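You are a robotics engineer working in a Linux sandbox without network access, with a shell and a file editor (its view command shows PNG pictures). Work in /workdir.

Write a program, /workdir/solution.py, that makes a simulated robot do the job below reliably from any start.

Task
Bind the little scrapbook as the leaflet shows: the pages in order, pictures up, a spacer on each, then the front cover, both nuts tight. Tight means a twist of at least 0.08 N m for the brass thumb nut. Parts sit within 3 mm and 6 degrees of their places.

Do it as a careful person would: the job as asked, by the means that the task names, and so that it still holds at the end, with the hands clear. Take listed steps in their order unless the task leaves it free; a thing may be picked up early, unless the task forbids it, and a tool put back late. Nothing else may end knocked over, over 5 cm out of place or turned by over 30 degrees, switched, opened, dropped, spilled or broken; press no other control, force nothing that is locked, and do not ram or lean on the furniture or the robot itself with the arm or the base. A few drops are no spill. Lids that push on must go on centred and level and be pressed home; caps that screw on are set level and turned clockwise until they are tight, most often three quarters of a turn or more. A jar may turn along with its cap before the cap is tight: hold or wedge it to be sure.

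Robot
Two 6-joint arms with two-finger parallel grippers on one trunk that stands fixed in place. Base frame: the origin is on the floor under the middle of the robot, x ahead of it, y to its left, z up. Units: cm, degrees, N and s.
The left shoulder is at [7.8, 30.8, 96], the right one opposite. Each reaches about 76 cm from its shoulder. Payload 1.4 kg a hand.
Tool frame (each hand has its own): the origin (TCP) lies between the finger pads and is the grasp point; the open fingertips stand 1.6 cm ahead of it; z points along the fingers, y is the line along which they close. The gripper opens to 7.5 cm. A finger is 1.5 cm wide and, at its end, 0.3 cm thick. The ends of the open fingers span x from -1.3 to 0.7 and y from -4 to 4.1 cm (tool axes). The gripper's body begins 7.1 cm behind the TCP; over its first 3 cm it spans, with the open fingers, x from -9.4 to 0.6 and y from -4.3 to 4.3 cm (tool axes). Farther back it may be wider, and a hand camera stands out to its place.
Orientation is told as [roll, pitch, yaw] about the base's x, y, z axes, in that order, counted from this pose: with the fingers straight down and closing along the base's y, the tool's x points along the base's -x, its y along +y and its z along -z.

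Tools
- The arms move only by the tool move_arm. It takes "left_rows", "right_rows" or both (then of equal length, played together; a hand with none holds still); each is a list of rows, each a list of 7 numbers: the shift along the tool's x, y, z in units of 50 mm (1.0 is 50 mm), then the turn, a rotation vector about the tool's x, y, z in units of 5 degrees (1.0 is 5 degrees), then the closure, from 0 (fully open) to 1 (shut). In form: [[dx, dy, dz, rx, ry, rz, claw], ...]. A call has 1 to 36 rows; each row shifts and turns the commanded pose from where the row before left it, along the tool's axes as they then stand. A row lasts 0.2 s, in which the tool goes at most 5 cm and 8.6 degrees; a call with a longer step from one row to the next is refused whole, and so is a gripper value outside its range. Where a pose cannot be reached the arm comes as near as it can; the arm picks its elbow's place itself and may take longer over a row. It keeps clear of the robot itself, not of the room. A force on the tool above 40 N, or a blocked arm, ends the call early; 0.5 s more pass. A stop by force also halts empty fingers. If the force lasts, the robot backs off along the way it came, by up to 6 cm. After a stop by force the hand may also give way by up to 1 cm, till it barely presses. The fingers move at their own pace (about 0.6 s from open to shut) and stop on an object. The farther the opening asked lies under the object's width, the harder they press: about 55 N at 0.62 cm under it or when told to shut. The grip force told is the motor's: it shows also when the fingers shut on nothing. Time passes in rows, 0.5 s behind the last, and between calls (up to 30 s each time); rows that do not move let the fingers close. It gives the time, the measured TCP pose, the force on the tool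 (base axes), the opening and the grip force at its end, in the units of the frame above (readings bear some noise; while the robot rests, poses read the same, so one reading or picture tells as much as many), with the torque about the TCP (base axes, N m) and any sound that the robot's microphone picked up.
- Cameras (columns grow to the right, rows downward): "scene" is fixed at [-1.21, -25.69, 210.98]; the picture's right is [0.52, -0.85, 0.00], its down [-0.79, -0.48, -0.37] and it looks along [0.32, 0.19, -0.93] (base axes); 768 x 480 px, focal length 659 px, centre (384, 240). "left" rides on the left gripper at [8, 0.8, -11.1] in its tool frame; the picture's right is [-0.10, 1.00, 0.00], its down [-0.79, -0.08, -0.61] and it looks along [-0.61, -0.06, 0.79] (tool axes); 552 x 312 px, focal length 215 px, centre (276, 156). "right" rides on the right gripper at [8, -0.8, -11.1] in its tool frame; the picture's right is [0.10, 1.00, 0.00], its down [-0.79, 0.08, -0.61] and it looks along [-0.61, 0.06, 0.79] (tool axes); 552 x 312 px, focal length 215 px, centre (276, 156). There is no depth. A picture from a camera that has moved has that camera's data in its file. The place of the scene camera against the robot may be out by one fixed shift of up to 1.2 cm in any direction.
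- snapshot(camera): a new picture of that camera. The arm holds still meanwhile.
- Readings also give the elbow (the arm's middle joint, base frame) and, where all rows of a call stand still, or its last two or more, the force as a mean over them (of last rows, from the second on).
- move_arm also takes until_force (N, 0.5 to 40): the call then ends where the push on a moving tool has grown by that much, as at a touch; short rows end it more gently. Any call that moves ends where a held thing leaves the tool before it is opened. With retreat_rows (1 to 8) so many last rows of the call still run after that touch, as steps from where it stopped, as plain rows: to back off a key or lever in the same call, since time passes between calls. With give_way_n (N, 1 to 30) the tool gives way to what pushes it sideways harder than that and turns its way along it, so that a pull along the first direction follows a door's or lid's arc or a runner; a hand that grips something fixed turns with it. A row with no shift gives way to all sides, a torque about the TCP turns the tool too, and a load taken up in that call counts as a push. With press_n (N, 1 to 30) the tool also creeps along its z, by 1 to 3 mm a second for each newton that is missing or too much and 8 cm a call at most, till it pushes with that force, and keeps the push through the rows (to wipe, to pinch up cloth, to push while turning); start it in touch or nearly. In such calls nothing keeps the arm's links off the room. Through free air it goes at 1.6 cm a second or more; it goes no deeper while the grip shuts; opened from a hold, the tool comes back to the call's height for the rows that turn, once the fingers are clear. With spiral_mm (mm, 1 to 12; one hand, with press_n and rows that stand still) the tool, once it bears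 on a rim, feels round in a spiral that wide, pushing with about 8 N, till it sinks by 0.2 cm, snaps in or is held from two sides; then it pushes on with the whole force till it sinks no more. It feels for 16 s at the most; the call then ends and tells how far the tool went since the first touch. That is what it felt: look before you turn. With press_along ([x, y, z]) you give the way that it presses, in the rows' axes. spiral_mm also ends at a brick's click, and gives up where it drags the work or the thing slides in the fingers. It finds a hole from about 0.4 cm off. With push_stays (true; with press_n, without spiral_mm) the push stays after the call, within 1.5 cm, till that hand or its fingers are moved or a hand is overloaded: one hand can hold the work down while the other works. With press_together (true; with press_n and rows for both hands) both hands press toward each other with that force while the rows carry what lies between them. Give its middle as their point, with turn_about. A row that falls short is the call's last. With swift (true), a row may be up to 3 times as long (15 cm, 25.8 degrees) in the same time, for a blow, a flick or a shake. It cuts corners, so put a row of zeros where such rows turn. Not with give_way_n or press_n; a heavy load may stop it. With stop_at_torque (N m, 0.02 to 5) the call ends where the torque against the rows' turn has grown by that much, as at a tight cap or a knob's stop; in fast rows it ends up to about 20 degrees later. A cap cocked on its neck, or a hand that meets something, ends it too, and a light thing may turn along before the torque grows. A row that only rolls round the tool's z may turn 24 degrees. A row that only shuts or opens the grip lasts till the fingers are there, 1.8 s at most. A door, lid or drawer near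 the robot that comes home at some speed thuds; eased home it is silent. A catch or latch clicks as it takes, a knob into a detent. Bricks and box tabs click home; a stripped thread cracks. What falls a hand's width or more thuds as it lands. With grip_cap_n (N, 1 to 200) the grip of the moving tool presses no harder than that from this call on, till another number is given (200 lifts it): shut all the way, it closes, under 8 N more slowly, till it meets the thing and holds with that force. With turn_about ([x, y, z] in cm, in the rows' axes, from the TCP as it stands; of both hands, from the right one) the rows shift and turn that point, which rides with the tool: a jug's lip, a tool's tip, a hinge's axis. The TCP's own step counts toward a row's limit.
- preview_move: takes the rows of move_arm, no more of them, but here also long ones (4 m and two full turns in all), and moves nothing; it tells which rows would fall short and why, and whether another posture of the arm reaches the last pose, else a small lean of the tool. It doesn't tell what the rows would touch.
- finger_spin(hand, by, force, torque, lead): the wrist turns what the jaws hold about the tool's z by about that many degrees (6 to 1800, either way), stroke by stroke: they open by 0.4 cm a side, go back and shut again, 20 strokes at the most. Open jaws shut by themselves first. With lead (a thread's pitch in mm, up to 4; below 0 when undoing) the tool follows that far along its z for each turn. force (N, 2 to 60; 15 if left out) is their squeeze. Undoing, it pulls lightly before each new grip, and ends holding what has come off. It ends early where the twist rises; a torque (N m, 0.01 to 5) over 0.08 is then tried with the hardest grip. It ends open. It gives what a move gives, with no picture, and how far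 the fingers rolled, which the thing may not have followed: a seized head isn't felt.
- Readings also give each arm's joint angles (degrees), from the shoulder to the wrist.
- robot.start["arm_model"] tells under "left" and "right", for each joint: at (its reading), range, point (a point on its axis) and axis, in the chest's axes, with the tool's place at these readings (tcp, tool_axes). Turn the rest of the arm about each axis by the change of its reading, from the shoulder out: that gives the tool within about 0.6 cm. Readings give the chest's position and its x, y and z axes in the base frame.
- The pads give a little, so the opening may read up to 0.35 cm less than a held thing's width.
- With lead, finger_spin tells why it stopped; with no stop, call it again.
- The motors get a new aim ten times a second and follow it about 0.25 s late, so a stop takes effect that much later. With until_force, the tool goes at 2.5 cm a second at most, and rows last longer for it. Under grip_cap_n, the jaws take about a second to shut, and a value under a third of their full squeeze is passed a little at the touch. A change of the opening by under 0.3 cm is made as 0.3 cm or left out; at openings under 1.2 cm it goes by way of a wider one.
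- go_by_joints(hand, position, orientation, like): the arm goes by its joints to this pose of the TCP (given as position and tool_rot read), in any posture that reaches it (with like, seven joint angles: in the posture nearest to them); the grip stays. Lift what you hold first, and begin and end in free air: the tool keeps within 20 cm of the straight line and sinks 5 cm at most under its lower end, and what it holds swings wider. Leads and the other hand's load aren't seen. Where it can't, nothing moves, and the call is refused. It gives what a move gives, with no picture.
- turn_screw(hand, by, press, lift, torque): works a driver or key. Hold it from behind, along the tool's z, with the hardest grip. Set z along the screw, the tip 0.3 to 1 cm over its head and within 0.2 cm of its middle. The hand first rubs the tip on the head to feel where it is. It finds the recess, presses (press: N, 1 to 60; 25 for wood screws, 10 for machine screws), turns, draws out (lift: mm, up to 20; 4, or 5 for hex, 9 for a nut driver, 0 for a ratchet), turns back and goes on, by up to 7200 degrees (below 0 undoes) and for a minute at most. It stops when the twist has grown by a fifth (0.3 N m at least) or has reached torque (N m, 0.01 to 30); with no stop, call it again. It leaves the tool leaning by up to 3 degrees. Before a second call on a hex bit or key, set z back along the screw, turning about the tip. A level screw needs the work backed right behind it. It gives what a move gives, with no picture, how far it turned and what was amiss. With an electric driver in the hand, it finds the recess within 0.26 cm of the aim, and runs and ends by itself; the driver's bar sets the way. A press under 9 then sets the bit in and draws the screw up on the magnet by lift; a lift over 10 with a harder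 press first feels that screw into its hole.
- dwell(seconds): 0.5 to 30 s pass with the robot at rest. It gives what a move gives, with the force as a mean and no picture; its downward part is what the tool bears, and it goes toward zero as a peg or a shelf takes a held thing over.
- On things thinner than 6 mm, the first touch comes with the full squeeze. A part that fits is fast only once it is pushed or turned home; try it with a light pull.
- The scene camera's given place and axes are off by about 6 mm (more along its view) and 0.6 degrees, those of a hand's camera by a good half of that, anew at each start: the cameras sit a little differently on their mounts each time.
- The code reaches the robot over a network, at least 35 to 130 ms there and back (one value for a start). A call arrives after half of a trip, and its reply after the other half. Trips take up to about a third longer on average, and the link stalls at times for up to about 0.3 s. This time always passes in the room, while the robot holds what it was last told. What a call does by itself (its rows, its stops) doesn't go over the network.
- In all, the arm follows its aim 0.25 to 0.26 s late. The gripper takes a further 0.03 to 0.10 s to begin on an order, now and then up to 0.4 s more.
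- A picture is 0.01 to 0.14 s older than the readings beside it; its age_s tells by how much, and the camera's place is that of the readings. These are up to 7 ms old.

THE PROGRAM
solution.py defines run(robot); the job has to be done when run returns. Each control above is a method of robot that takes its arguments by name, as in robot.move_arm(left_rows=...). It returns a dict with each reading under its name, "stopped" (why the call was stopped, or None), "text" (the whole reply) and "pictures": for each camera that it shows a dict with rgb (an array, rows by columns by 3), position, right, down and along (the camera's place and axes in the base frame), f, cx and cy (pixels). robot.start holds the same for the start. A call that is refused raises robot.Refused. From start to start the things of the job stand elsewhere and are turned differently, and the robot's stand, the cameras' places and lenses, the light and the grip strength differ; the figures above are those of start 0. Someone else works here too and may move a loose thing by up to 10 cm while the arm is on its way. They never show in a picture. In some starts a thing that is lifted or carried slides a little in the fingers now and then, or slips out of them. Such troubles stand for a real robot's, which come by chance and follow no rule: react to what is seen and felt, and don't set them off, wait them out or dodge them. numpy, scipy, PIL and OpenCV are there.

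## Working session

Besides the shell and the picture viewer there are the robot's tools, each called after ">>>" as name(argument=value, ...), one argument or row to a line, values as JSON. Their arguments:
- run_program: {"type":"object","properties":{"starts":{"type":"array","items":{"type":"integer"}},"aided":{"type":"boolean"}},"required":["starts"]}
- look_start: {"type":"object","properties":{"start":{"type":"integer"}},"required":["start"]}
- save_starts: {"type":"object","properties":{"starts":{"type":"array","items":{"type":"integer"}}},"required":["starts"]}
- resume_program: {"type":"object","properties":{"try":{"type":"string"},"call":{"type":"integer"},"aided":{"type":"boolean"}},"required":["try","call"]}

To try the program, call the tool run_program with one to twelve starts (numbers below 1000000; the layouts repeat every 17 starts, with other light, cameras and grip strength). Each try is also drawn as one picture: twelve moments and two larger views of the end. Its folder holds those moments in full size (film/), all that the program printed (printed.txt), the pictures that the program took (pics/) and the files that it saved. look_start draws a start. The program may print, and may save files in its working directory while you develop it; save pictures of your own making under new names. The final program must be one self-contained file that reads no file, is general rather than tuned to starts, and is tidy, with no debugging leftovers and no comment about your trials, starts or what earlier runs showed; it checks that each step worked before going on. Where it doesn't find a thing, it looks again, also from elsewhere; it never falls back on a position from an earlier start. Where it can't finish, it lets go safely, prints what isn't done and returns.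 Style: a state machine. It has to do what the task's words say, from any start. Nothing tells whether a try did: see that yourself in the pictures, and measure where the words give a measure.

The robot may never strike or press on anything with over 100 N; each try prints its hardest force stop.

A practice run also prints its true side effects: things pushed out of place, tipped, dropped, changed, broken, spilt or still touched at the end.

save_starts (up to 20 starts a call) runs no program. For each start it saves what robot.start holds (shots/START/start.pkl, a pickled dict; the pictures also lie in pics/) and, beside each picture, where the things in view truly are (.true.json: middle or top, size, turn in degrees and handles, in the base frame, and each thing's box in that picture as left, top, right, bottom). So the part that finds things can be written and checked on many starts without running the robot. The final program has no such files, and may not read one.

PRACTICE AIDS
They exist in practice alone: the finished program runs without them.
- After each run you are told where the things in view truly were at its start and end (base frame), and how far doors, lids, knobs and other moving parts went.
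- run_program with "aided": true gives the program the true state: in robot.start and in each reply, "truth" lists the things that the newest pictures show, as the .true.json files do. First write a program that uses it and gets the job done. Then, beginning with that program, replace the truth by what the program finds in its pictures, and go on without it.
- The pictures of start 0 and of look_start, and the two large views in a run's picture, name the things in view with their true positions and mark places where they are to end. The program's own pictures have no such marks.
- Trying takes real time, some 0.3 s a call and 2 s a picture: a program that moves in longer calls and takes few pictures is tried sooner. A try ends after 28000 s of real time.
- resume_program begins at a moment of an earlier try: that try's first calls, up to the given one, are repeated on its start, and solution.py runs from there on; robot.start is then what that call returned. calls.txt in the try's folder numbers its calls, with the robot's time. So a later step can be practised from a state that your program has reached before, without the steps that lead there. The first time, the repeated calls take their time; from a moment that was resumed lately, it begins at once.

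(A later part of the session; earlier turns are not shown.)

```bash
cd /workdir && cat src/e_arm.py src/f_scene.py src/g_plan.py src/h_job.py
```

```text
# ---------------------------------------------------------------- arms
# Joints here: swing, shoulder, elbow, wrist pitch, wrist side, roll.

SHOULDERS = dict(left=np.array([6.0, 30.0, 96.0]), right=np.array([6.0, -30.0, 96.0]))
SHOULDER_OUT, UPPER_ARM, FOREARM, STRAIGHT_ELBOW, WRIST_LINK = 2.0, 26.4, 25.224, 13.76, 7.4
WRIST_TO_TCP = np.array([4.4, 0, 16.6])
JOINT_LOW, JOINT_HIGH = np.array([-110, -40, 18, -90, -85, -120]), np.array([110, 110, 150, 90, 85, 120])
FRICTION = np.array([0.25, 1.0, 0.7, 0.9, 0.5, 0.5])
LEAST_STROKE = np.array([1.2, 2.8, 2.5, 2.5, 1.8, 1.8])
SLACK = spread(0.22, 0.35)
ROW_UNITS = spread(5, 5)
OPEN = 7.5


def tool_at(shoulder, joints):
    swing, upper, elbow, wrist, side, roll = joints
    pitch = 180 - upper - elbow - wrist
    links, angles = [UPPER_ARM, FOREARM, WRIST_LINK], np.radians([upper, upper + elbow - STRAIGHT_ELBOW, 180 - pitch])
    plane = turn(Z, swing)
    rot = plane @ turn(Y, -pitch) @ turn(X, side) @ turn(Z, roll) @ FINGERS_DOWN
    return pose(rot, shoulder + plane @ (SHOULDER_OUT + links @ np.sin(angles), 0, links @ np.cos(angles))
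                + rot @ WRIST_TO_TCP)


def joints_at(shoulder, tool):
    """The joint angles for a pose of the tool. Beyond reach, the elbow's angle falls below straight."""
    wrist = tool[:3, 3] - tool[:3, :3] @ WRIST_TO_TCP - shoulder
    swing = np.degrees(np.arctan2(wrist[1], wrist[0]))
    rot = turn(Z, -swing) @ tool[:3, :3] @ FINGERS_DOWN
    pitch, side, roll = np.arctan2(-rot[0, 2], rot[2, 2]), np.arcsin(-rot[1, 2]), np.arctan2(rot[1, 0], rot[1, 1])
    out = np.hypot(*wrist[:2]) - SHOULDER_OUT - WRIST_LINK * np.sin(pitch)
    up = wrist[2] + WRIST_LINK * np.cos(pitch)
    cosine = (out ** 2 + up ** 2 - UPPER_ARM ** 2 - FOREARM ** 2) / (2 * UPPER_ARM * FOREARM)
    bend = np.arccos(max(cosine, -1)) if cosine < 1 else 1 - cosine
    upper = np.arctan2(out, up) - np.arctan2(FOREARM * np.sin(bend), UPPER_ARM + FOREARM * np.cos(bend))
    upper, bend, pitch, side, roll = np.degrees([upper, bend, pitch, side, roll])
    elbow = bend + STRAIGHT_ELBOW
    return np.array([swing, upper, elbow, 180 - pitch - upper - elbow, side, roll])


def joint_room(joints):
    return min((joints - JOINT_LOW).min(), (JOINT_HIGH - joints).min())


class Stopped(Exception):
    """A move did not run to its end."""


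class Arm:
    """One arm. As a frame it is where the tool truly is: the readings plus their estimated errors."""

    def __init__(self, robot, belief, name):
        self.robot, self.belief, self.name, self.shoulder = robot, belief, name, SHOULDERS[name]
        self.offsets, self.slack = belief.add([1.0, 1.5, 2.0, 3.0, 3.0, 3.0]), belief.add(SLACK)
        self.joints = self.aim = self.command = self.reply = None
        self.droop, self.opening, self.held = np.zeros(6), OPEN, None
        self.take_reply(robot.start)
        mount = inv(tool_at(self.shoulder, self.joints)) @ told_pose(robot.start['pictures'][name])
        self.camera = Frame(belief, self, mount, spread(0.2, 0.35))
        self.fingers = [Body('finger', finger_shape(side), self) for side in (-1, 1)]
        self.palm = Body('palm', palm_shape(), self)

    @property
    def pose(self):
        return self.pose_for(self.joints)

    def pose_for(self, joints):
        return nudge(tool_at(self.shoulder, joints + self.belief.mean[self.offsets]), self.belief.mean[self.slack])

    def joints_for(self, tool):
        return joints_at(self.shoulder, nudge(tool, -self.belief.mean[self.slack])) - self.belief.mean[self.offsets]

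    def room(self, tool):
        """How many degrees the joints have to spare at a pose; below zero it is out of reach."""
        return min(joint_room(self.joints_for(tool)), joint_room(joints_at(self.shoulder, tool)))

    def motion(self, point):
        here, rows = self.pose, np.zeros((6, len(self.belief.mean)))
        rows[:, self.slack] = np.eye(6)
        for index, step in enumerate(np.eye(6) * 0.01):
            change = (self.pose_for(self.joints + step) - here) / 0.01
            spin = change[:3, :3] @ here[:3, :3].T
            rows[:, self.offsets.start + index] = *change[:3, 3], spin[2, 1], spin[0, 2], spin[1, 0]
        return carried_to(point - here[:3, 3]) @ rows

    @property
    def width(self):
        return self.reply[self.name + '_width']

    def covers(self):
        """The bodies of the hand, as they stand now."""
        for side, finger in zip((-1, 1), self.fingers):
            finger.offset = pose(at=side * self.width / 2 * Y)
        return [*self.fingers, self.palm]

    def take_reading(self, tool):
        if self.joints is not None:
            change = change_between(tool_at(self.shoulder, self.joints), tool)
            moved = np.linalg.norm(change * (1, 1, 1, 20, 20, 20))
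            self.belief.fade(self.slack, np.exp(-moved / 40 - min(moved, 0.3) / 4), SLACK)
        self.joints = joints_at(self.shoulder, tool)

    def take_reply(self, reply):
        self.reply = reply
        rot = Rotation.from_euler('xyz', reply[self.name + '_tool_rot'], degrees=True).as_matrix()
        self.take_reading(pose(rot @ FINGERS_DOWN, reply[self.name + '_position']))

    def photograph(self):
        picture = self.robot.snapshot(camera=self.name)['pictures'][self.name]
        self.take_reading(told_pose(picture) @ inv(self.camera.anchor))
        return View(picture, self.camera)

    def reset_aim(self, lift=0.0):
        """Gives the arm an absolute aim where it stands, so that the rows' starting point is known."""
        self.aim = self.joints - lift * np.array([0, 1.3, 0, 0, 0, 0])
        self.command = tool = tool_at(self.shoulder, self.aim)
        angles = Rotation.from_matrix(tool[:3, :3] @ FINGERS_DOWN).as_euler('xyz', degrees=True)
        self.take_reply(self.robot.go_by_joints(hand=self.name, position=tool[:3, 3].tolist(), orientation=angles.tolist(),
                                                like=list(self.reply[self.name + '_joint angles'])))

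    def play(self, aims, openings=None, **options):
        """Moves through joint aims, a row for each, or more rows where a step is too long for one."""
        rows = []
        for aim, self.opening in zip(aims, openings or [self.opening] * len(aims)):
            change = change_between(self.command, tool_at(self.shoulder, aim))
            count = int(max(np.linalg.norm(change[:3]) / 4, np.degrees(np.linalg.norm(change[3:])) / 7.5)) + 1
            for share in np.arange(1, count + 1) / count:
                step = change_between(np.eye(4), inv(self.command) @ tool_at(self.shoulder, self.aim + share * (aim - self.aim)))
                row = np.round(step / ROW_UNITS, 3)
                self.command = self.command @ nudge(np.eye(4), row * ROW_UNITS)
                rows.append([*row.tolist(), float(1 - self.opening / OPEN)])
            self.aim = aim
        for first in range(0, len(rows), 36):
            self.take_reply(self.robot.move_arm(**{self.name + '_rows': rows[first:first + 36]}, **options))
            if self.reply['stopped'] or 'out of reach' in self.reply['text']:
                self.reset_aim(lift=1.0)
                raise Stopped(self.name)

    def set_opening(self, opening, force=None):
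        self.play([self.aim], [opening], **({'grip_cap_n': force} if force else {}))

    def within_reach(self, tool):
        """The pose, drawn toward the shoulder as far as the elbow needs it."""
        inward = unit((self.shoulder - tool[:3, 3]) * (1, 1, 0))
        while min(self.joints_for(tool)[2], joints_at(self.shoulder, tool)[2]) < JOINT_LOW[2] + 4:
            tool = pose(at=0.2 * inward) @ tool
        return tool

    def route(self, start, end, step):
        """Joint angles along a straight way of the TCP."""
        first, last = self.joints_for(start), self.joints_for(end)
        change = change_between(start, end)
        count = int(max(np.linalg.norm(change[:3]) / step, np.abs(last - first)[5] / 7)) + 1
        return [self.joints_for(self.within_reach(pose(self.pose_for(first + share * (last - first))[:3, :3],
                                                       start[:3, 3] + share * change[:3])))
                for share in np.arange(1, count + 1) / count]

    def travel(self, tool, height, opening=None):
        """Goes to a pose, with the TCP no lower than height between the way up and the way down."""
        here = self.pose
        up, over = (self.within_reach(raised(end, max(0, height - end[2, 3]))) for end in (here, tool))
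        route = self.route(here, up, 1.5) + self.route(up, over, 3.0) + self.route(over, tool, 1.5)
        self.play([joints + self.droop for joints in route], opening and [opening] * len(route))

    def approach(self, tool):
        """Backs off and comes down on a pose, always in the same way, so that the joints' friction repeats."""
        goal = self.joints_for(tool)
        stroke = goal - self.joints_for(self.within_reach(raised(tool, 2.0)))
        way = np.where(stroke < -0.05, -1, 1)
        stroke = way * np.maximum(np.abs(stroke), LEAST_STROKE)
        aim = goal + self.droop + way * FRICTION
        self.play([aim - share * stroke for share in (0.5, 1, 1, 0.8, 0.6, 0.4, 0.2, 0)])
        self.droop = self.droop + goal - self.joints

    def shift(self, motion, rows=3, **options):
        """Adds a small motion, told in base axes as a change of the tool's pose, to the present aim."""
        here = self.pose
        start = self.joints_for(here)
        self.play([self.aim + self.joints_for(nudge(here, share * motion)) - start
                   for share in np.arange(1, rows + 1) / rows], **options)


# ---------------------------------------------------------------- scene

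PAGES = ('blue', 'yellow', 'green', 'pink')
GOOD_MATCH = 0.62


class Part(Body):
    """A loose thing. It is known while its frame has a parent."""

    def __init__(self, name, shape, belief):
        super().__init__(name, shape, Frame(belief))
        self.match, self.level_known, self.bound = None, False, False

    @property
    def known(self):
        return self.frame.parent is not None

    @property
    def seen(self):
        return self.known and self.match is not None and self.match > GOOD_MATCH


class Scene:
    """What is known of the arms and the things, and how pictures add to it."""

    def __init__(self, robot):
        self.belief = Belief()
        self.arms = [Arm(robot, self.belief, name) for name in ('left', 'right')]
        self.book, self.book_known, self.matches = Frame(self.belief), False, {}
        self.fixture = [Body(name, shape(), self.book)
                        for name, shape in (('board', board_shape), ('back', back_shape), ('posts', posts_shape))]
        shapes = [(name + ' page', page_shape(COLOURS[name])) for name in PAGES]
        shapes += [('front cover', front_shape())] + [('spacer', spacer_shape())] * 4 + [('nut', nut_shape())] * 2
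        self.parts = [Part(name, shape, self.belief) for name, shape in shapes]

    @property
    def bodies(self):
        return self.fixture + [part for part in self.parts if part.known]

    @property
    def covers(self):
        return [body for arm in self.arms for body in arm.covers()]

    def in_book(self, body):
        return inv(self.book.pose) @ body.pose

    def doubt(self, view, body):
        """By how many pixels a body may lie off in a view."""
        point = body.pose[:3, 3]
        motion = body.frame.motion(point) - view.camera.motion(point)
        return np.sqrt(np.trace(motion[:3] @ self.belief.cov @ motion[:3].T) / 2) * view.focus / np.linalg.norm(point - view.eye)

    def fit(self, view, wanted, reach, prior):
        """Moves the belief's mean to fit the wanted bodies' edges. Gives their matches and the new covariance."""
        belief = self.belief
        while True:
            view.follow()
            edges = measure_edges(view, self.bodies, self.covers, wanted, reach)
            if not edges:
                return {}, belief.cov
            for tolerance in np.maximum(0.5, 0.6 * reach * 0.6 ** np.arange(4)):
                information, pull = map(sum, zip(*(group.equations(view, tolerance) for group in edges)))
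                system = np.eye(len(prior)) + belief.cov @ information
                belief.mean = belief.mean + np.linalg.solve(system, belief.cov @ pull + prior - belief.mean)
                view.follow()
            if reach <= 2:
                cov = np.linalg.solve(system, belief.cov)
                return {group.body: group.match(view) for group in edges}, (cov + cov.T) / 2
            reach = max(2, round(reach / 2.2))

    def register(self, view, tries=8):
        """Fits all that is known to a view, from several starts if need be. Tells whether it fitted."""
        belief, prior, best = self.belief, self.belief.mean.copy(), (0, {}, None, None)
        reach = int(np.clip(2.5 * self.doubt(view, self.fixture[0]), 3, 12))
        draw = np.random.default_rng(0)
        for attempt in range(tries):
            belief.mean = draw.multivariate_normal(prior, belief.cov, method='eigh') if attempt else prior.copy()
            view.follow()
            view.balance(self.bodies + self.covers)
            matches, cov = self.fit(view, self.bodies, reach, prior)
            score = np.mean([*matches.values()]) if matches else 0
            if score > best[0]:
                best = score, matches, belief.mean, cov
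            if score > 0.72:
                break
        score, matches, belief.mean, cov = best if best[0] > 0.45 else (0, {}, prior, belief.cov)
        strays = [part for part in self.parts if matches.get(part, 1) < 0.75]
        if strays:
            for part in strays:
                part.frame.loosen(0.3, 4)
            matches, cov = self.fit(view, self.bodies, 6, prior)
            fitting = [body for body in self.bodies if body in self.fixture or matches.get(body, 0) > GOOD_MATCH]
            if any(body not in fitting for body in matches):
                cov = self.fit(view, fitting, 2, prior)[1]
        belief.cov = cov
        view.follow()
        for part in self.parts:
            part.match = matches.get(part)
        self.matches = matches
        return bool(matches)

    def look(self, arm):
        """Takes a picture and learns from it. Gives the view, or None if nothing known fitted it."""
        view = arm.photograph()
        for part in self.parts:
            part.frame.loosen(0.01, 0.08)
        if not self.register(view):
            return None
        for part in self.parts:
            if part.seen and not part.level_known and part.frame.parent is self.book:
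                self.set_level(part)
        return view

    def find_fingers(self, arm, view):
        """Learns from the open fingers' outline how the camera sits on the hand."""
        before = self.belief.state
        matches, cov = self.fit(view, arm.fingers + [self.fixture[0]], 6, before[0])
        if min(matches.get(finger, 0) for finger in arm.fingers) > GOOD_MATCH:
            self.belief.cov = cov
            return True
        self.belief.state = before
        view.follow()
        return False

    def set_level(self, part):
        """Takes in that a part lies flat on a rest, the board or the table, once that is plain."""
        place, height = part.frame.local, part.frame.slot.start + 2
        level = min(REST_LEVEL, BOARD_LEVEL, TABLE_LEVEL, key=lambda level: abs(level - place[2, 3]))
        if self.belief.cov[height, height] < 0.12 ** 2 and abs(level - place[2, 3]) < 0.2 and tilt(place) < 3:
            self.belief.tell(height, level - part.frame.anchor[2, 3], 0.02)
            for index in (height + 1, height + 2):
                self.belief.tell(index, 0, np.radians(0.3))
            part.level_known = True

    def hider(self, view, bodies):
        """A test for the pixels that the bodies or the hands take up."""
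        pixels = np.stack(np.meshgrid(*(np.arange(1, size, 3) for size in view.size)), -1)
        taken = (view.cast(bodies + self.covers, pixels)[2] >= 0).reshape(pixels.shape[:2]).astype(np.uint8)
        taken = cv2.dilate(taken, np.ones((2, 2))) > 0
        return lambda pixels: taken[(pixels[:, 1] // 3).astype(int), (pixels[:, 0] // 3).astype(int)]

    def find_book(self, view):
        """Looks for the back cover's white sheet on the green board."""
        features = colour_features(view.rgb)
        green = (features[..., :2] < 0.03).all(2) & (features[..., :2].sum(2) < -0.22)
        green &= view.rgb[..., 1] > np.percentile(view.rgb[..., 1], 20)
        if green.mean() < 0.04:
            return False
        view.gain = np.median(view.rgb[green], axis=0) / COLOURS['board']
        before = self.belief.state
        plane = pose(at=(0, 0, BOOK_HEIGHT + BACK_TOP))
        for guess in sum(colour_guesses(view, self.fixture[1].shape, plane, (20, 80, -50, 50), self.hider(view, []), 3), []):
            self.book.put(None, raised(guess, -BACK_TOP), spread((2, 2, 0.1), (0, 0, 6)))
            if self.register(view, tries=1) and min(self.matches.get(body, 0) for body in self.fixture[:2]) > 0.7:
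                self.book_known = True
                return True
            self.belief.state = before
        return False

    def search(self, view, name):
        """Looks in a view for the parts of a name whose place is not known."""
        missing = [part for part in self.parts if part.name == name and not part.known]
        if not missing:
            return
        shape = missing[0].shape
        rise = 0.6 * shape.high[2]
        plane = raised(self.book.pose, rise + (BOARD_LEVEL if shape.shiny else REST_LEVEL - 0.2))
        zone, hidden = np.add(BOARD, (-12, 2, -14, 14)), self.hider(view, self.bodies[1:])
        for guesses in colour_guesses(view, shape, plane, zone, hidden, len(missing) + 2):
            if missing and self.try_places(view, missing[0], [raised(inv(self.book.pose) @ guess, -rise) for guess in guesses]):
                missing.pop(0)

    def try_places(self, view, part, places):
        """Fits a part from each of some places on the board and keeps the best, if it is good."""
        before, results = self.belief.state, []
        for place in places:
            part.frame.put(self.book, place, spread((0.8, 0.8, 0.6), (1, 1, 0) if part.shape.shiny else (4, 4, 8)))
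            matches, cov = self.fit(view, [part], 5, self.belief.mean.copy())
            results.append((matches.get(part, 0) * (not self.overlaps(part)), place, (self.belief.mean, cov)))
            self.belief.state = before
        part.match, part.frame.anchor, state = max(results, key=lambda result: result[0])
        part.level_known = False
        if part.match > GOOD_MATCH + 0.08:
            self.belief.state = state
        else:
            part.frame.parent = None
        view.follow()
        return part.known

    def overlaps(self, part):
        return any(other is not part and other.known and other.name == part.name
                   and np.linalg.norm(other.middle - part.middle) < 1.2 for other in self.parts)


# ---------------------------------------------------------------- planning

PAD = np.array([(x, 0, z) for x in np.arange(-2.2, 0.71, 0.05) for z in np.arange(0, 1.69, 0.04)
                if z < 1.95 - x and z < 2.2 + 1.05 * x])
HAND = np.array([(x, side * y, z) for side in (-1, 1) for x, y, z in (
    (9.7, 2.2, -9.8), (11.2, 2.2, -11.8), (6.3, 2.2, -12.4), (-9.4, 5, -7.1), (-5, 5, -7.1), (0.8, 6, -7.1),
    (-4.4, 4.7, -2.4), (0.7, 4.7, -2.4), (-7, 4.7, -4.8), (-8.5, 4, -16), (0, 4, -16))])
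TRAVEL_HEIGHT = BOOK_HEIGHT + POST_TOP + 4.5


def hand_turn(side, lean):
    """Fingers down, turned by side about the upright, and leant so that the camera goes down."""
    return turn(Z, side) @ turn(Y, -lean) @ FINGERS_DOWN


def grip_pose(side, lean, tip_level, touch_level, along=0.0):
    """The tool in a part's axes, with the fingertips at one level and the pads' middle on the part at another."""
    rot = hand_turn(side, lean)
    pad = PAD @ rot.T
    lift = tip_level - pad[:, 2].min()
    middle = pad[np.abs(pad[:, 2] + lift - touch_level) < 0.1].mean(0)
    return pose(rot, (-middle[0], along - middle[1], lift))


def clearance(scene, tool):
    """How far the hand, without its fingertips, stays over what lies on the board and stands round it."""
    x, y, z = apply(inv(scene.book.pose) @ tool, HAND).T
    ground = np.where((np.abs(x) < 5) & (y > -12.5) & (y < 3), POST_TOP + 0.4, REST_LEVEL + 0.6)
    ground = np.where((x > BOARD[1] + 1.5) | (y > BOARD[3] + 13), 25, ground)
    return (z - ground).min()


def ease(scene, arm, tools):
    """The least joint room over some poses; below zero if one of them can't be taken."""
    if min(clearance(scene, tool) for tool in tools) < 0.3:
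        return -1
    return min(arm.room(tool) for tool in tools)


def strain(room):
    return np.inf if room < 3 else max(0, 12 - room) ** 2 / 12


def over_posts(height, pitch, roll):
    """A flat part's pose in the book's axes, its lower hole at a height, its far end raised by pitch."""
    return pose(turn(X, -pitch) @ turn(Y, roll), (0, 0, height + HOLES[1, 0] * abs(np.sin(np.radians(roll)))))


def plan_threading(scene, arm, hold, seat):
    """The cheapest way to carry a part, held as given, down the posts: cost, pitch, roll."""
    best = (np.inf, 0, 0)
    for pitch, roll in itertools.product((1, 4, 7), (0, -3, 3, -6, 6)):
        cost = (pitch / 4) ** 2 + (roll / 3) ** 2
        if cost < best[0]:
            tools = [scene.book.pose @ over_posts(height, pitch, roll) @ hold for height in (POST_TOP + 0.6, seat + 0.4)]
            best = min(best, (cost + strain(ease(scene, arm, tools)), pitch, roll))
    return best


def plan_flat_grip(scene, part, seat):
    """The arm and grip (the tool in the part's axes) with which a flat part is best taken to the posts."""
    best, long = (np.inf, None, None), part.shape.middle[1] < -1
    for arm, side, lean in itertools.product(scene.arms, (-90, 90), range(-28, 41, 4)):
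        grip = grip_pose(side, lean, -0.42, part.shape.thickness / 2)
        tool = part.pose @ grip
        cost = ((lean - 8) / 12) ** 2 + 6 * (long and side > 0) + strain(ease(scene, arm, [tool, raised(tool, 1.5)]))
        for half in (0,) if long else (0, 180):
            if cost < best[0]:
                total = cost + plan_threading(scene, arm, pose(turn(Z, half)) @ grip, seat)[0]
                best = min(best, (total, arm, grip), key=lambda plan: plan[0])
    return best[1:]


def plan_view(scene, arm, target, distance):
    """A pose from which the arm's camera has a point in the clear part of its picture, or None."""
    toward = target - arm.shoulder
    facing, best = np.degrees(np.arctan2(toward[1], toward[0])), (np.inf, None)
    for side, lean in itertools.product((0, -25, 25, -50, 50), (5, 15, 25, 35)):
        rot = hand_turn(facing + side, lean)
        tool = pose(rot, target - rot @ (arm.camera.anchor[:3, 3] + distance * unit(np.array([-0.36, 0, 0.93]))))
        room = ease(scene, arm, [tool]) if scene.book_known else arm.room(tool)
        best = min(best, (strain(room) + (side / 40) ** 2 + (lean / 20) ** 2, tool), key=lambda plan: plan[0])
    return best[1]


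# ---------------------------------------------------------------- the job

ORDER = [name for colour in PAGES for name in (colour + ' page', 'spacer')] + ['front cover']


def note(*words):
    pass


class Job:
    """The state machine: each state does one step, checks it and names the next state."""

    def __init__(self, robot):
        self.robot, self.scene = robot, Scene(robot)
        self.todo, self.stack_top = list(ORDER), BACK_TOP
        self.part = self.arm = self.grip = None

    def run(self):
        state = self.start
        while state:
            note('STATE', state.__name__, self.part and self.part.name)
            state = state()

    def park(self, arm):
        side = np.sign(arm.shoulder[1])
        arm.travel(pose(hand_turn(0, 10), (30, 37 * side, 94)), TRAVEL_HEIGHT + 3)

    def use(self, arm):
        if self.arm not in (None, arm):
            self.park(self.arm)
        self.arm = arm

    def start(self):
        for arm in self.scene.arms:
            arm.reset_aim()
            note('reset', arm.aim - arm.joints)
        for arm in self.scene.arms:
            self.park(arm)
            note('parked', arm.aim - arm.joints)
        return self.survey

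    def survey(self):
        scene = self.scene
        for arm, y in ((0, 8), (0, 20), (1, -12), (1, -32)):
            arm = scene.arms[arm]
            self.use(arm)
            arm.travel(plan_view(scene, arm, np.array([47, y, BOOK_HEIGHT]), 32), TRAVEL_HEIGHT)
            if scene.book_known:
                view = scene.look(arm)
            else:
                view = arm.photograph()
                if not scene.find_book(view):
                    continue
            if view:
                note('fingers', scene.find_fingers(arm, view))
                for name in dict.fromkeys(part.name for part in scene.parts):
                    scene.search(view, name)
            note('survey', [part.name for part in scene.parts if not part.known])
        return self.choose

    def choose(self):
        if not self.todo:
            return None
        parts = [part for part in self.scene.parts if part.name == self.todo[0] and part.known and not part.bound]
        self.part = min(parts, key=lambda part: np.linalg.norm(part.frame.local[:2, 3]))
        arm, self.grip = plan_flat_grip(self.scene, self.part, self.stack_top)
        self.use(arm)
        return self.pick

    def off_by(self, goal):
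        return change_between(self.arm.pose, goal)

    def pick(self):
        scene, arm, part = self.scene, self.arm, self.part
        arm.travel(arm.within_reach(raised(part.pose @ self.grip, 4)), TRAVEL_HEIGHT, OPEN)
        view = scene.look(arm)
        note('fingers', scene.find_fingers(arm, view), part.match)
        for _ in range(4):
            arm.approach(raised(part.pose @ self.grip, 1.3))
            scene.look(arm)
            miss = self.off_by(raised(part.pose @ self.grip, 1.3))
            note('hover', miss, part.match, arm.droop)
            if np.linalg.norm(miss[:3]) < 0.2:
                break
        arm.shift(np.r_[0, 0, -1.3 + miss[2], 0, 0, 0], 4)
        scene.look(arm)
        note('down', self.off_by(part.pose @ self.grip), part.match)
        arm.set_opening(0, 14)
        part.frame.loosen((0.15, 0.1, 0.05), (1, 1, 2))
        scene.look(arm)
        note('shut', arm.width, arm.reply[arm.name + '_finger_force'], part.frame.local, part.match)
        part.frame.hand_to(arm)
        arm.shift(np.r_[0, 0, 2, 0, 0, 0], 4)
        part.frame.loosen(0.05, 1.5)
        scene.look(arm)
        note('lifted', arm.width, inv(part.frame.local) @ inv(self.grip), part.match)
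        return self.thread

    def hole_places(self):
        holes = apply(self.scene.in_book(self.part), HOLES)
        return holes[np.argsort(holes[:, 0])] - HOLES

    def thread(self):
        scene, arm, part = self.scene, self.arm, self.part
        (_, pitch, roll), half = min((plan_threading(scene, arm, pose(turn(Z, half)) @ inv(part.frame.local), self.stack_top), half)
                                     for half in ((0, 180) if part.name == 'spacer' else (0,)))

        def tool_for(height):
            return scene.book.pose @ over_posts(height, pitch, roll) @ pose(turn(Z, half)) @ inv(part.frame.local)

        arm.travel(arm.within_reach(tool_for(POST_TOP + 2)), TRAVEL_HEIGHT)
        part.frame.loosen(0.05, 1)
        scene.look(arm)
        note('above', pitch, roll, self.hole_places(), part.match)
        for _ in range(8):
            arm.approach(tool_for(POST_TOP + 0.35))
            scene.look(arm)
            holes = self.hole_places()
            note('align', holes, part.match, arm.droop)
            if np.hypot(holes[:, 0], holes[:, 1]).max() < 0.08 and 0.05 < holes[:, 2].min() - POST_TOP < 0.6:
                break
        arm.shift(np.r_[0, 0, POST_TOP - 0.6 - holes[:, 2].mean(), 0, 0, 0], 3)
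        part.frame.loosen(0.05, 2)
        scene.look(arm)
        holes = self.hole_places()
        note('entered', holes, part.match, arm.reply[arm.name + '_contact_force'])
        for _ in range(3):
            gap = holes[:, 2].min() - self.stack_top - 0.55
            if gap < 0.2:
                break
            arm.shift(np.r_[0, 0, -gap, 0, 0, 0], 5)
            part.frame.loosen(0.05, 2)
            scene.look(arm)
            holes = self.hole_places()
            note('lower', holes, part.match, arm.reply[arm.name + '_contact_force'])
        arm.set_opening(OPEN)
        part.frame.put(scene.book, pose(turn(Z, half), (0, 0, self.stack_top)), spread((0.06, 0.06, 0.1), 1.5))
        arm.shift(np.r_[0, 0, 2, 0, 0, 0], 3)
        scene.look(arm)
        note('released', part.frame.local, part.match)
        part.bound = part.level_known = True
        self.stack_top += part.shape.thickness
        self.todo.pop(0)
        return self.choose


def run(robot):
    Job(robot).run()
```

```bash
cd /workdir && cat dev/build.sh dev/wrap.py dev/fw.py dev/replay.py dev/x.py dev/t11.py; ls runs runs/*
```

```text
#!/bin/bash
# build.sh [extra.py] : development build
cd /workdir; cat src/*.py $1 dev/wrap.py > solution.py; python -m py_compile solution.py && wc -l solution.py


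# ================= development wrapper (not part of the final program)
import pickle, time, traceback
_LOG = []; _NOTES = []; _T = [0.0]
def _fmt(w):
    if isinstance(w, np.ndarray):
        if w.shape == (4, 4): w = np.r_[w[:3, 3], np.degrees(Rotation.from_matrix(w[:3, :3]).as_rotvec())]
        return '[' + ' '.join(f'{x:.2f}' for x in w.ravel()) + ']'
    if isinstance(w, (float, np.floating)): return f'{w:.2f}'
    return str(w)
def note(*words):
    _NOTES.append(f'{len(_LOG) - 1} {_T[0]:.0f}s ' + ' '.join(_fmt(w) for w in words))
class _Logged:
    def __init__(s, robot):
        s.r, s.start, s.Refused = robot, robot.start, robot.Refused
        _LOG.append(dict(name='start', args={}, res=robot.start))
    def __getattr__(s, n):
        def f(**k):
            r = getattr(s.r, n)(**k); _T[0] = r.get('time_s', _T[0])
            _LOG.append(dict(name=n, args=k, res=r)); return r
        return f
_run = run
def run(robot):
    t = time.time()
    try: _run(_Logged(robot))
    except Exception:
        _NOTES.append(traceback.format_exc()); print(traceback.format_exc()[-600:])
    finally:
        if type(robot).__name__ != 'Replay':
            pickle.dump(_LOG, open('log.pkl', 'wb')); open('notes.txt', 'w').write('\n'.join(_NOTES) + '\n')
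            print('real', round(time.time() - t), 'sim', _T[0], 'calls', len(_LOG))
import glob,pickle,time,sys,os
src=''.join(open(f).read() for f in sorted(glob.glob('/workdir/src/*.py')))
exec(compile(src,'/workdir/dev/all.py','exec'))
open('/workdir/dev/all.py','w').write(src)
np.set_printoptions(precision=2,suppress=True,linewidth=170)
def draw(scene,view,S=2,box=None,wanted=None,gain=None):
    g=gain or 1.3/view.gain.mean()
    im=cv2.resize(np.clip(view.rgb[:,:,::-1]*g,0,255).astype('uint8'),None,fx=S,fy=S,interpolation=cv2.INTER_CUBIC)
    view.follow()
    for e in measure_edges(view,scene.bodies,scene.covers,wanted or scene.bodies,2):
        uv=view.project(apply(e.body.pose,e.local))[0]
        for u,w,r in zip(uv,e.trust,e.misses(view)):
            cv2.circle(im,tuple(np.round(((u+.5)*S-.5)*8).astype(int)),8 if S<4 else 12,(255,0,0) if w<.25 else (0,255,0) if abs(r)<.5 else (0,0,255),-1,cv2.LINE_AA,3)
    return im if box is None else im[box[1]*S:box[3]*S,box[0]*S:box[2]*S]
def sheet(ims,out,cols=2):
    ims=list(ims)
    while len(ims)%cols: ims.append(ims[0]*0)
    cv2.imwrite(out,np.vstack([np.hstack(ims[i:i+cols]) for i in range(0,len(ims),cols)]))
def rel(T): return np.r_[T[:3,3],np.degrees(Rotation.from_matrix(T[:3,:3]).as_rotvec())]
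def palette(scene,view,acc):
    pix=np.stack(np.meshgrid(*(np.arange(s) for s in view.size)),-1)
    B=scene.bodies+scene.covers
    d,c,o=view.cast(B,pix);c=np.nan_to_num(c,nan=-1).reshape(*pix.shape[:2],3);o=o.reshape(pix.shape[:2])
    key=o*1e7+c@[1,256,65536.]/100
    for k in np.unique(key):
        m=cv2.erode((key==k).astype('uint8'),np.ones((3,3)))>0
        if m.sum()<12 or c[m][0][0]<0: continue
        acc.setdefault((B[o[m][0]].name,tuple(c[m][0].round().astype(int).tolist())),[]).append(np.median(view.rgb[m],0)/view.gain)
def show_palette(acc):
    for k,v in sorted(acc.items()):
        v=np.array(v);f=colour_features(v);print(k,len(v),np.median(v,0).round(),'sd',f.std(0),'range',np.exp(f[:,2].min()-np.median(f[:,2])).round(2),np.exp(f[:,2].max()-np.median(f[:,2])).round(2))
"""replay.py RUN [calls to draw] [box] [scale] : plays RUN's log to RUN's own solution.py (or SRC=1: to the sources)"""
import sys,pickle,os,glob
run_dir=sys.argv[1]
log=pickle.load(open(f'{run_dir}/log.pkl','rb'))
exec(open('/workdir/dev/fw.py').read())
if os.environ.get('SRC'): exec(open('/workdir/dev/x.py').read()+open('/workdir/dev/wrap.py').read())
else: exec(compile(open(f'{run_dir}/solution.py').read(),f'{run_dir}/solution.py','exec'))
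want=eval(sys.argv[2]) if len(sys.argv)>2 else []
box=eval(sys.argv[3]) if len(sys.argv)>3 else None
S=int(sys.argv[4]) if len(sys.argv)>4 else 1
cols=int(sys.argv[5]) if len(sys.argv)>5 else 3
class Done(BaseException): pass
class Replay:
    start=log[0]['res'];Refused=type('Refused',(Exception,),{});i=0
    def __getattr__(s,n):
        def f(**k):
            s.i+=1
            if s.i>=len(log) or (want and s.i>max(want)): raise Done
            assert log[s.i]['name']==n,(s.i,n,log[s.i]['name'])
            return log[s.i]['res']
        return f
robot=Replay();ims=[];acc={}
_reg=Scene.register
def reg(self,view,*a,**k):
    r=_reg(self,view,*a,**k);globals()['scene']=self;globals()['view']=view
    if robot.i in want:
        im=draw(self,view,S,box) if not os.environ.get('RAW') else cv2.resize(np.clip(view.rgb[:,:,::-1]*1.3/view.gain.mean(),0,255).astype('uint8'),None,fx=S,fy=S,interpolation=cv2.INTER_CUBIC)[box[1]*S:box[3]*S,box[0]*S:box[2]*S]
        im=im.copy();cv2.putText(im,str(robot.i),(5,20),0,.6,(0,255,255),2);ims.append(im)
        print(robot.i,[(b.name[:5],round(float(m),2)) for b,m in self.matches.items()])
    if os.environ.get('PAL') and r: palette(self,view,acc)
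    return r
Scene.register=reg
if os.environ.get('HOOK'): exec(open(os.environ['HOOK']).read())
try: run(robot)
except Done: pass
if ims: sheet(ims,'/workdir/v/a.png',cols)
if os.environ.get('NOTES'): print('\n'.join(_NOTES))
if acc: show_palette(acc)
def run(robot):
    job = Job(robot); job.start(); rng = np.random.default_rng(1)
    def J(arm): return np.array(arm.reply[arm.name + '_joint angles'])[[0, 1, 3, 4, 5, 6]]
    arm = job.scene.arms[0]; job.use(arm)
    for x in (49.5, 47, 40):
        tool = pose(hand_turn(-90, 16), (x, 0, 84)); arm.travel(tool, 88); arm.approach(tool); arm.droop *= 0; note('aim', arm.aim, J(arm))
        for k in range(9):
            arm.play([arm.aim] * (1 if k < 6 else 4), [7.5 - 2 * (k % 2) * (k < 3)] * (1 if k < 6 else 4)); note('still', J(arm), np.array(arm.reply['left_position']))
    arm = job.scene.arms[1]; job.use(arm); tool = pose(hand_turn(90, 16), (49.5, -2, 84)); arm.travel(tool, 88)
    goal = arm.joints_for(tool); stroke = goal - arm.joints_for(raised(tool, 2.0)); way = np.where(stroke < -0.05, -1, 1)
    stroke = way * np.maximum(np.abs(stroke), LEAST_STROKE)
    for name, steps in dict(F=[-s * stroke for s in (.5, 1, 1, *np.linspace(1, 0, 18))], G=[-s * stroke for s in (.7, 1.4, 2, 2, *(2 * np.linspace(1, 0, 11) ** 2))]).items():
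        for k in range(10):
            arm.play([goal + s for s in steps]); note(name, J(arm), np.array(arm.reply['right_position']))
exec(open('/workdir/dev/fw.py').read())
class R: start=pickle.load(open('shots/2/start.pkl','rb'))
sc=Scene(R)
for bx,by in [(47,-15),(52,-5),(47,-5),(47,-10),(47,5),(52,-10),(37,5),(47,0)]:
    sc.book.put(None,pose(at=(bx+2.5,by+4.7,75.4)),np.zeros(6));out=f'{bx},{by}: ';t=time.time()
    for i,(x,y),seat in ((0,(-7.5,15),.4),(1,(1.7,29.5),.9),(2,(1.7,15),1.4),(3,(-7.5,29.5),1.9),(4,(1.7,-16.5),2.4),(5,(-8,-18.2),.6),(5,(-8,-34.7),2.1)):
        p=sc.parts[i];p.frame.put(sc.book,pose(at=(x,y,0)),np.zeros(6))
        arm,g=plan_flat_grip(sc,p,seat)
        if arm is None: out+=p.name[:3]+' NONE | ';continue
        side=round(heading(g@pose(FINGERS_DOWN)));lean=np.degrees(np.arcsin(g[2,0]))
        c=min(plan_threading(sc,arm,pose(turn(Z,h))@g,seat) for h in ((0,180) if i==5 else (0,)))
        out+=f'{p.name[:3]} {arm.name[0]}{side:+d} l{-lean:.0f} p{c[1]} r{c[2]} c{c[0]:.0f}| '
    print(out,round(time.time()-t,1))
runs:
002_start4
004_start2
005_start12
006_start19
006_start2
007_start19
007_start2
008_start2
009_start2
010_start2
011_start2

runs/002_start4:
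pics

runs/004_start2:
calls.txt
film
film.png
pics
printed.txt
solution.py

runs/005_start12:
calls.txt
film
film.png
log.pkl
pics
printed.txt
solution.py

runs/006_start19:
calls.txt
film
film.png
log.pkl
pics
printed.txt
solution.py

runs/006_start2:
calls.txt
film
film.png
log.pkl
pics
printed.txt
solution.py

runs/007_start19:
calls.txt
film
film.png
log.pkl
pics
printed.txt
solution.py

runs/007_start2:
calls.txt
film
film.png
log.pkl
pics
printed.txt
solution.py

runs/008_start2:
calls.txt
film
film.png
pics
printed.txt
solution.py

runs/009_start2:
calls.txt
film
film.png
log.pkl
notes.txt
pics
printed.txt
solution.py

runs/010_start2:
calls.txt
film
film.png
log.pkl
notes.txt
pics
printed.txt
solution.py

runs/011_start2:
calls.txt
film
film.png
log.pkl
notes.txt
pics
printed.txt
solution.py
```

View /workdir/start0/pics/000_scene.png

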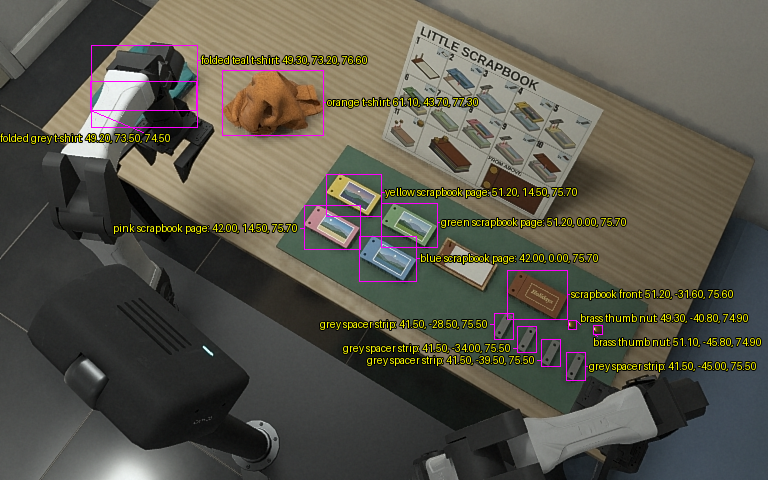

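```bash
cd /workdir && cat runs/009_start2/notes.txt | cut -c1-220; cat runs/009_start2/calls.txt | head -20; nproc; free -g
```

```text
0 0s STATE start None
1 1s reset [-0.03 0.09 -0.10 0.09 -0.05 0.03]
2 2s reset [-0.06 -0.03 0.01 0.02 0.00 -0.04]
3 4s parked [0.10 -0.73 0.95 -0.66 -0.31 -0.48]
4 6s parked [0.12 -0.84 0.63 -0.72 0.38 -0.55]
4 6s STATE survey None
6 9s fingers True
6 9s survey ['pink page']
8 15s fingers True
8 15s survey []
11 21s fingers True
11 21s survey []
13 24s fingers True
13 24s survey []
13 24s STATE choose None
14 27s STATE pick blue page
16 32s fingers False 1.00
18 34s hover [0.29 0.01 0.30 -0.00 -0.01 0.00] 0.99 [-0.07 -0.17 -0.59 0.60 -0.17 -0.15]
20 37s hover [-0.06 0.07 -0.09 0.00 0.00 0.00] 0.99 [-0.01 -0.22 -0.41 0.55 -0.04 0.00]
22 38s down [-0.06 0.05 0.02 0.00 -0.00 0.00] 0.93
24 41s shut 5.58 11.10 [-7.51 14.98 -0.00 -0.90 -0.23 0.00] 0.86
26 42s lifted 5.58 [0.00 0.24 -0.25 1.55 0.08 0.02] 0.86
26 42s STATE thread blue page
28 45s above 1 -6 [-0.16 -0.03 6.48 -0.17 -0.01 6.83] 0.73
30 48s align [-0.22 -0.11 3.94 -0.24 -0.08 4.31] 0.72 [-0.10 0.17 -0.93 0.66 0.06 -0.27]
32 50s align [0.09 -0.03 3.82 0.07 -0.04 4.20] 0.67 [-0.12 -0.23 -0.17 0.39 -0.02 -0.03]
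34 53s align [-0.24 0.11 3.40 -0.26 0.12 3.77] 0.74 [0.03 -0.18 -1.21 1.00 -0.27 -0.11]
36 56s align [0.01 -0.04 3.88 -0.01 -0.05 4.22] 0.72 [0.03 -0.75 -0.05 0.19 -0.24 -0.20]
38 57s entered [0.04 -0.05 3.14 0.02 -0.05 3.49] 0.76 [-1.6, 0.8, 0.1]
40 59s lower [0.09 -0.07 1.28 0.07 -0.06 1.65] 0.90 [0.1, -0.1, 2.9]
42 60s lower [0.10 -0.07 1.23 0.08 -0.06 1.60] 0.92 [0.9, -1.6, 3.8]
44 62s lower [0.11 -0.08 1.21 0.09 -0.08 1.57] 0.95 [-1.7, 0.7, 4.0]
47 65s released [0.05 0.01 0.39 -0.96 -0.17 -0.64] 0.99
47 65s STATE choose blue page
48 70s STATE pick spacer
50 74s fingers True 0.97
52 77s hover [-0.00 0.13 0.25 -0.00 0.00 -0.00] 0.48 [0.03 -0.15 -0.41 0.66 -0.19 -0.15]
54 79s hover [0.04 0.24 0.03 0.00 0.00 0.00] 0.56 [0.19 -0.01 -0.72 0.89 -0.10 -0.15]
56 82s hover [-0.05 0.07 -0.05 0.00 -0.00 0.00] 0.52 [0.14 -0.05 -0.48 0.61 -0.04 -0.04]
58 83s down [-0.13 -0.00 0.04 0.00 -0.00 -0.00] 0.48
60 86s shut 5.58 10.50 [-8.00 -18.18 0.01 13.97 0.76 0.62] 0.65
62 88s lifted 5.58 [0.01 -0.09 -0.27 -14.22 -0.58 -0.34] 0.35
62 88s STATE thread spacer
64 91s above 0 0 [-1.75 -1.00 6.30 -1.75 -0.95 6.35] None
66 95s align [-1.67 -1.28 3.71 -1.67 -1.27 3.68] None [-0.22 7.34 -15.44 7.39 0.35 0.08]
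68 98s align [-3.50 -2.17 1.93 -3.50 -2.15 1.80] 0.27 [-0.17 21.68 -47.44 23.69 0.06 0.03]
70 101s align [-6.05 -5.19 2.55 -6.05 -5.19 2.53] None [-0.21 52.65 -111.37 56.06 0.03 0.14]
72 105s align [-19.91 -16.91 -0.40 -19.91 -16.92 -0.33] None [-0.13 114.01 -238.98 123.59 0.05 0.08]
Traceback (most recent call last):
  File "solution.py", line 1189, in run
    try: _run(_Logged(robot))
         ~~~~^^^^^^^^^^^^^^^^
  File "solution.py", line 1162, in run
    Job(robot).run()
    ~~~~~~~~~~~~~~^^
  File "solution.py", line 1036, in run
    state = state()
  File "solution.py", line 1130, in thread
    arm.approach(tool_for(POST_TOP + 0.35))
    ~~~~~~~~~~~~^^^^^^^^^^^^^^^^^^^^^^^^^^^
  File "solution.py", line 725, in approach
    self.play([aim - share * stroke for share in (0.5, 1, 1, 0.8, 0.6, 0.4, 0.2, 0)])
    ~~~~~~~~~^^^^^^^^^^^^^^^^^^^^^^^^^^^^^^^^^^^^^^^^^^^^^^^^^^^^^^^^^^^^^^^^^^^^^^^^
  File "solution.py", line 690, in play
    raise Stopped(self.name)
<run_path>.Stopped: right

1 0.8 s go_by_joints
2 1.5 s go_by_joints
3 4.1 s move_arm
4 5.9 s move_arm
5 8.8 s move_arm
6 8.9 s snapshot
7 14.9 s move_arm
8 14.9 s snapshot
9 18.3 s move_arm
10 21.1 s move_arm
11 21.2 s snapshot
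12 23.8 s move_arm
13 23.9 s snapshot
14 26.9 s move_arm
15 32.0 s move_arm
16 32.1 s snapshot
17 34.5 s move_arm
18 34.6 s snapshot
19 36.9 s move_arm
20 36.9 s snapshot
2
               total        used        free      shared  buff/cache   available
Mem:               3           0           3           0           0           3
Swap:              0           0           0
```

```bash
cd /workdir && python - <<'E'
import json
d=json.load(open('shots/0/pics/000_scene.true.json')) if False else None
import glob
f=glob.glob('shots/7/**/*.true.json',recursive=True);print(f)
d=json.load(open([x for x in f if 'scene' in x][0]))
print(json.dumps(d)[:3500])
E
```

```text
['shots/7/pics/000_scene.true.json', 'shots/7/pics/000_right.true.json', 'shots/7/pics/000_left.true.json']
{"time_s": 0.0, "things": [{"name": "blue scrapbook page", "centre": [42.0, 20.0, 75.7], "size": [11.2, 5.6, 0.5], "yaw": -90.0, "tilt": 0, "foot_top_z": [75.4, 75.9], "box": [318, 171, 384, 235]}, {"name": "grey spacer strip", "centre": [41.5, -8.5, 75.5], "size": [1.7, 5.6, 0.3], "yaw": -90.0, "tilt": 0, "foot_top_z": [75.4, 75.7], "box": [444, 313, 477, 343]}, {"name": "yellow scrapbook page", "centre": [51.2, 34.5, 75.7], "size": [11.2, 5.6, 0.5], "yaw": -90.0, "tilt": 0, "foot_top_z": [75.4, 75.9], "box": [322, 97, 372, 147]}, {"name": "grey spacer strip", "centre": [41.5, -14.0, 75.5], "size": [1.7, 5.6, 0.3], "yaw": -90.0, "tilt": 0, "foot_top_z": [75.4, 75.7], "box": [468, 339, 501, 370]}, {"name": "green scrapbook page", "centre": [51.2, 20.0, 75.7], "size": [11.2, 5.6, 0.5], "yaw": -90.0, "tilt": 0, "foot_top_z": [75.4, 75.9], "box": [360, 142, 425, 203]}, {"name": "grey spacer strip", "centre": [41.5, -19.5, 75.5], "size": [1.7, 5.6, 0.3], "yaw": -90.0, "tilt": 0, "foot_top_z": [75.4, 75.7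], "box": [492, 366, 526, 398]}, {"name": "pink scrapbook page", "centre": [42.0, 34.5, 75.7], "size": [11.2, 5.6, 0.5], "yaw": -90.0, "tilt": 0, "foot_top_z": [75.4, 75.9], "box": [288, 131, 332, 176]}, {"name": "grey spacer strip", "centre": [41.5, -25.0, 75.5], "size": [1.7, 5.6, 0.3], "yaw": -90.0, "tilt": 0, "foot_top_z": [75.4, 75.7], "box": [518, 394, 552, 427]}, {"name": "scrapbook front", "centre": [51.2, -11.6, 75.6], "size": [11.5, 5.8, 0.4], "yaw": -90.0, "tilt": 0, "foot_top_z": [75.4, 75.8], "box": [481, 268, 557, 343]}, {"name": "brass thumb nut", "centre": [50.1, -23.7, 74.9], "size": [1.6, 1.6, 1.0], "yaw": 142.0, "tilt": 0, "foot_top_z": [74.4, 75.4], "box": [561, 362, 573, 374]}, {"name": "brass thumb nut", "centre": [50.4, -35.5, 74.0], "size": [1.6, 1.6, 1.0], "yaw": 5.0, "tilt": 180, "foot_top_z": [73.5, 74.5], "box": [617, 422, 630, 434]}, {"name": "scrapbook back", "centre": [49.5, 4.9, 77.1], "size": [11.5, 5.8, 3.5], "yaw": -90.0, "tilt": 0, "foot_top_z": [75.4, 78.9], "box": [407, 203, 478, 273]}, {"name": "green craft board", "centre": [47.0, 5.0, 74.6], "size": [76.0, 30.0, 2.2], "yaw": -90.0, "tilt": 0, "foot_top_z": [73.5, 75.7], "box": [229, 63, 662, 480]}]}
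```

```bash
cd /workdir && RAW=1 python dev/replay.py runs/009_start2 "[16,28,47,62]" "(0,0,552,312)" 1 2 | cut -c1-200; python - <<'E'
import cv2
a=cv2.imread('/workdir/v/a.png');cv2.imwrite('/workdir/v/a.png',cv2.resize(a,None,fx=1.4,fy=1.4,interpolation=cv2.INTER_CUBIC))
E
```

```text
16 [('board', 1.0), ('back', 0.95), ('blue ', 1.0), ('yello', 1.0), ('green', 1.0), ('pink ', 1.0)]
28 [('board', 1.0), ('back', 0.94), ('posts', 0.73), ('blue ', 0.73), ('green', 1.0), ('space', 1.0)]
47 [('board', 1.0), ('back', 0.83), ('posts', 0.89), ('blue ', 0.99), ('green', 1.0)]
62 [('board', 1.0), ('back', 0.95), ('front', 1.0), ('space', 0.35), ('space', 0.85)]
```

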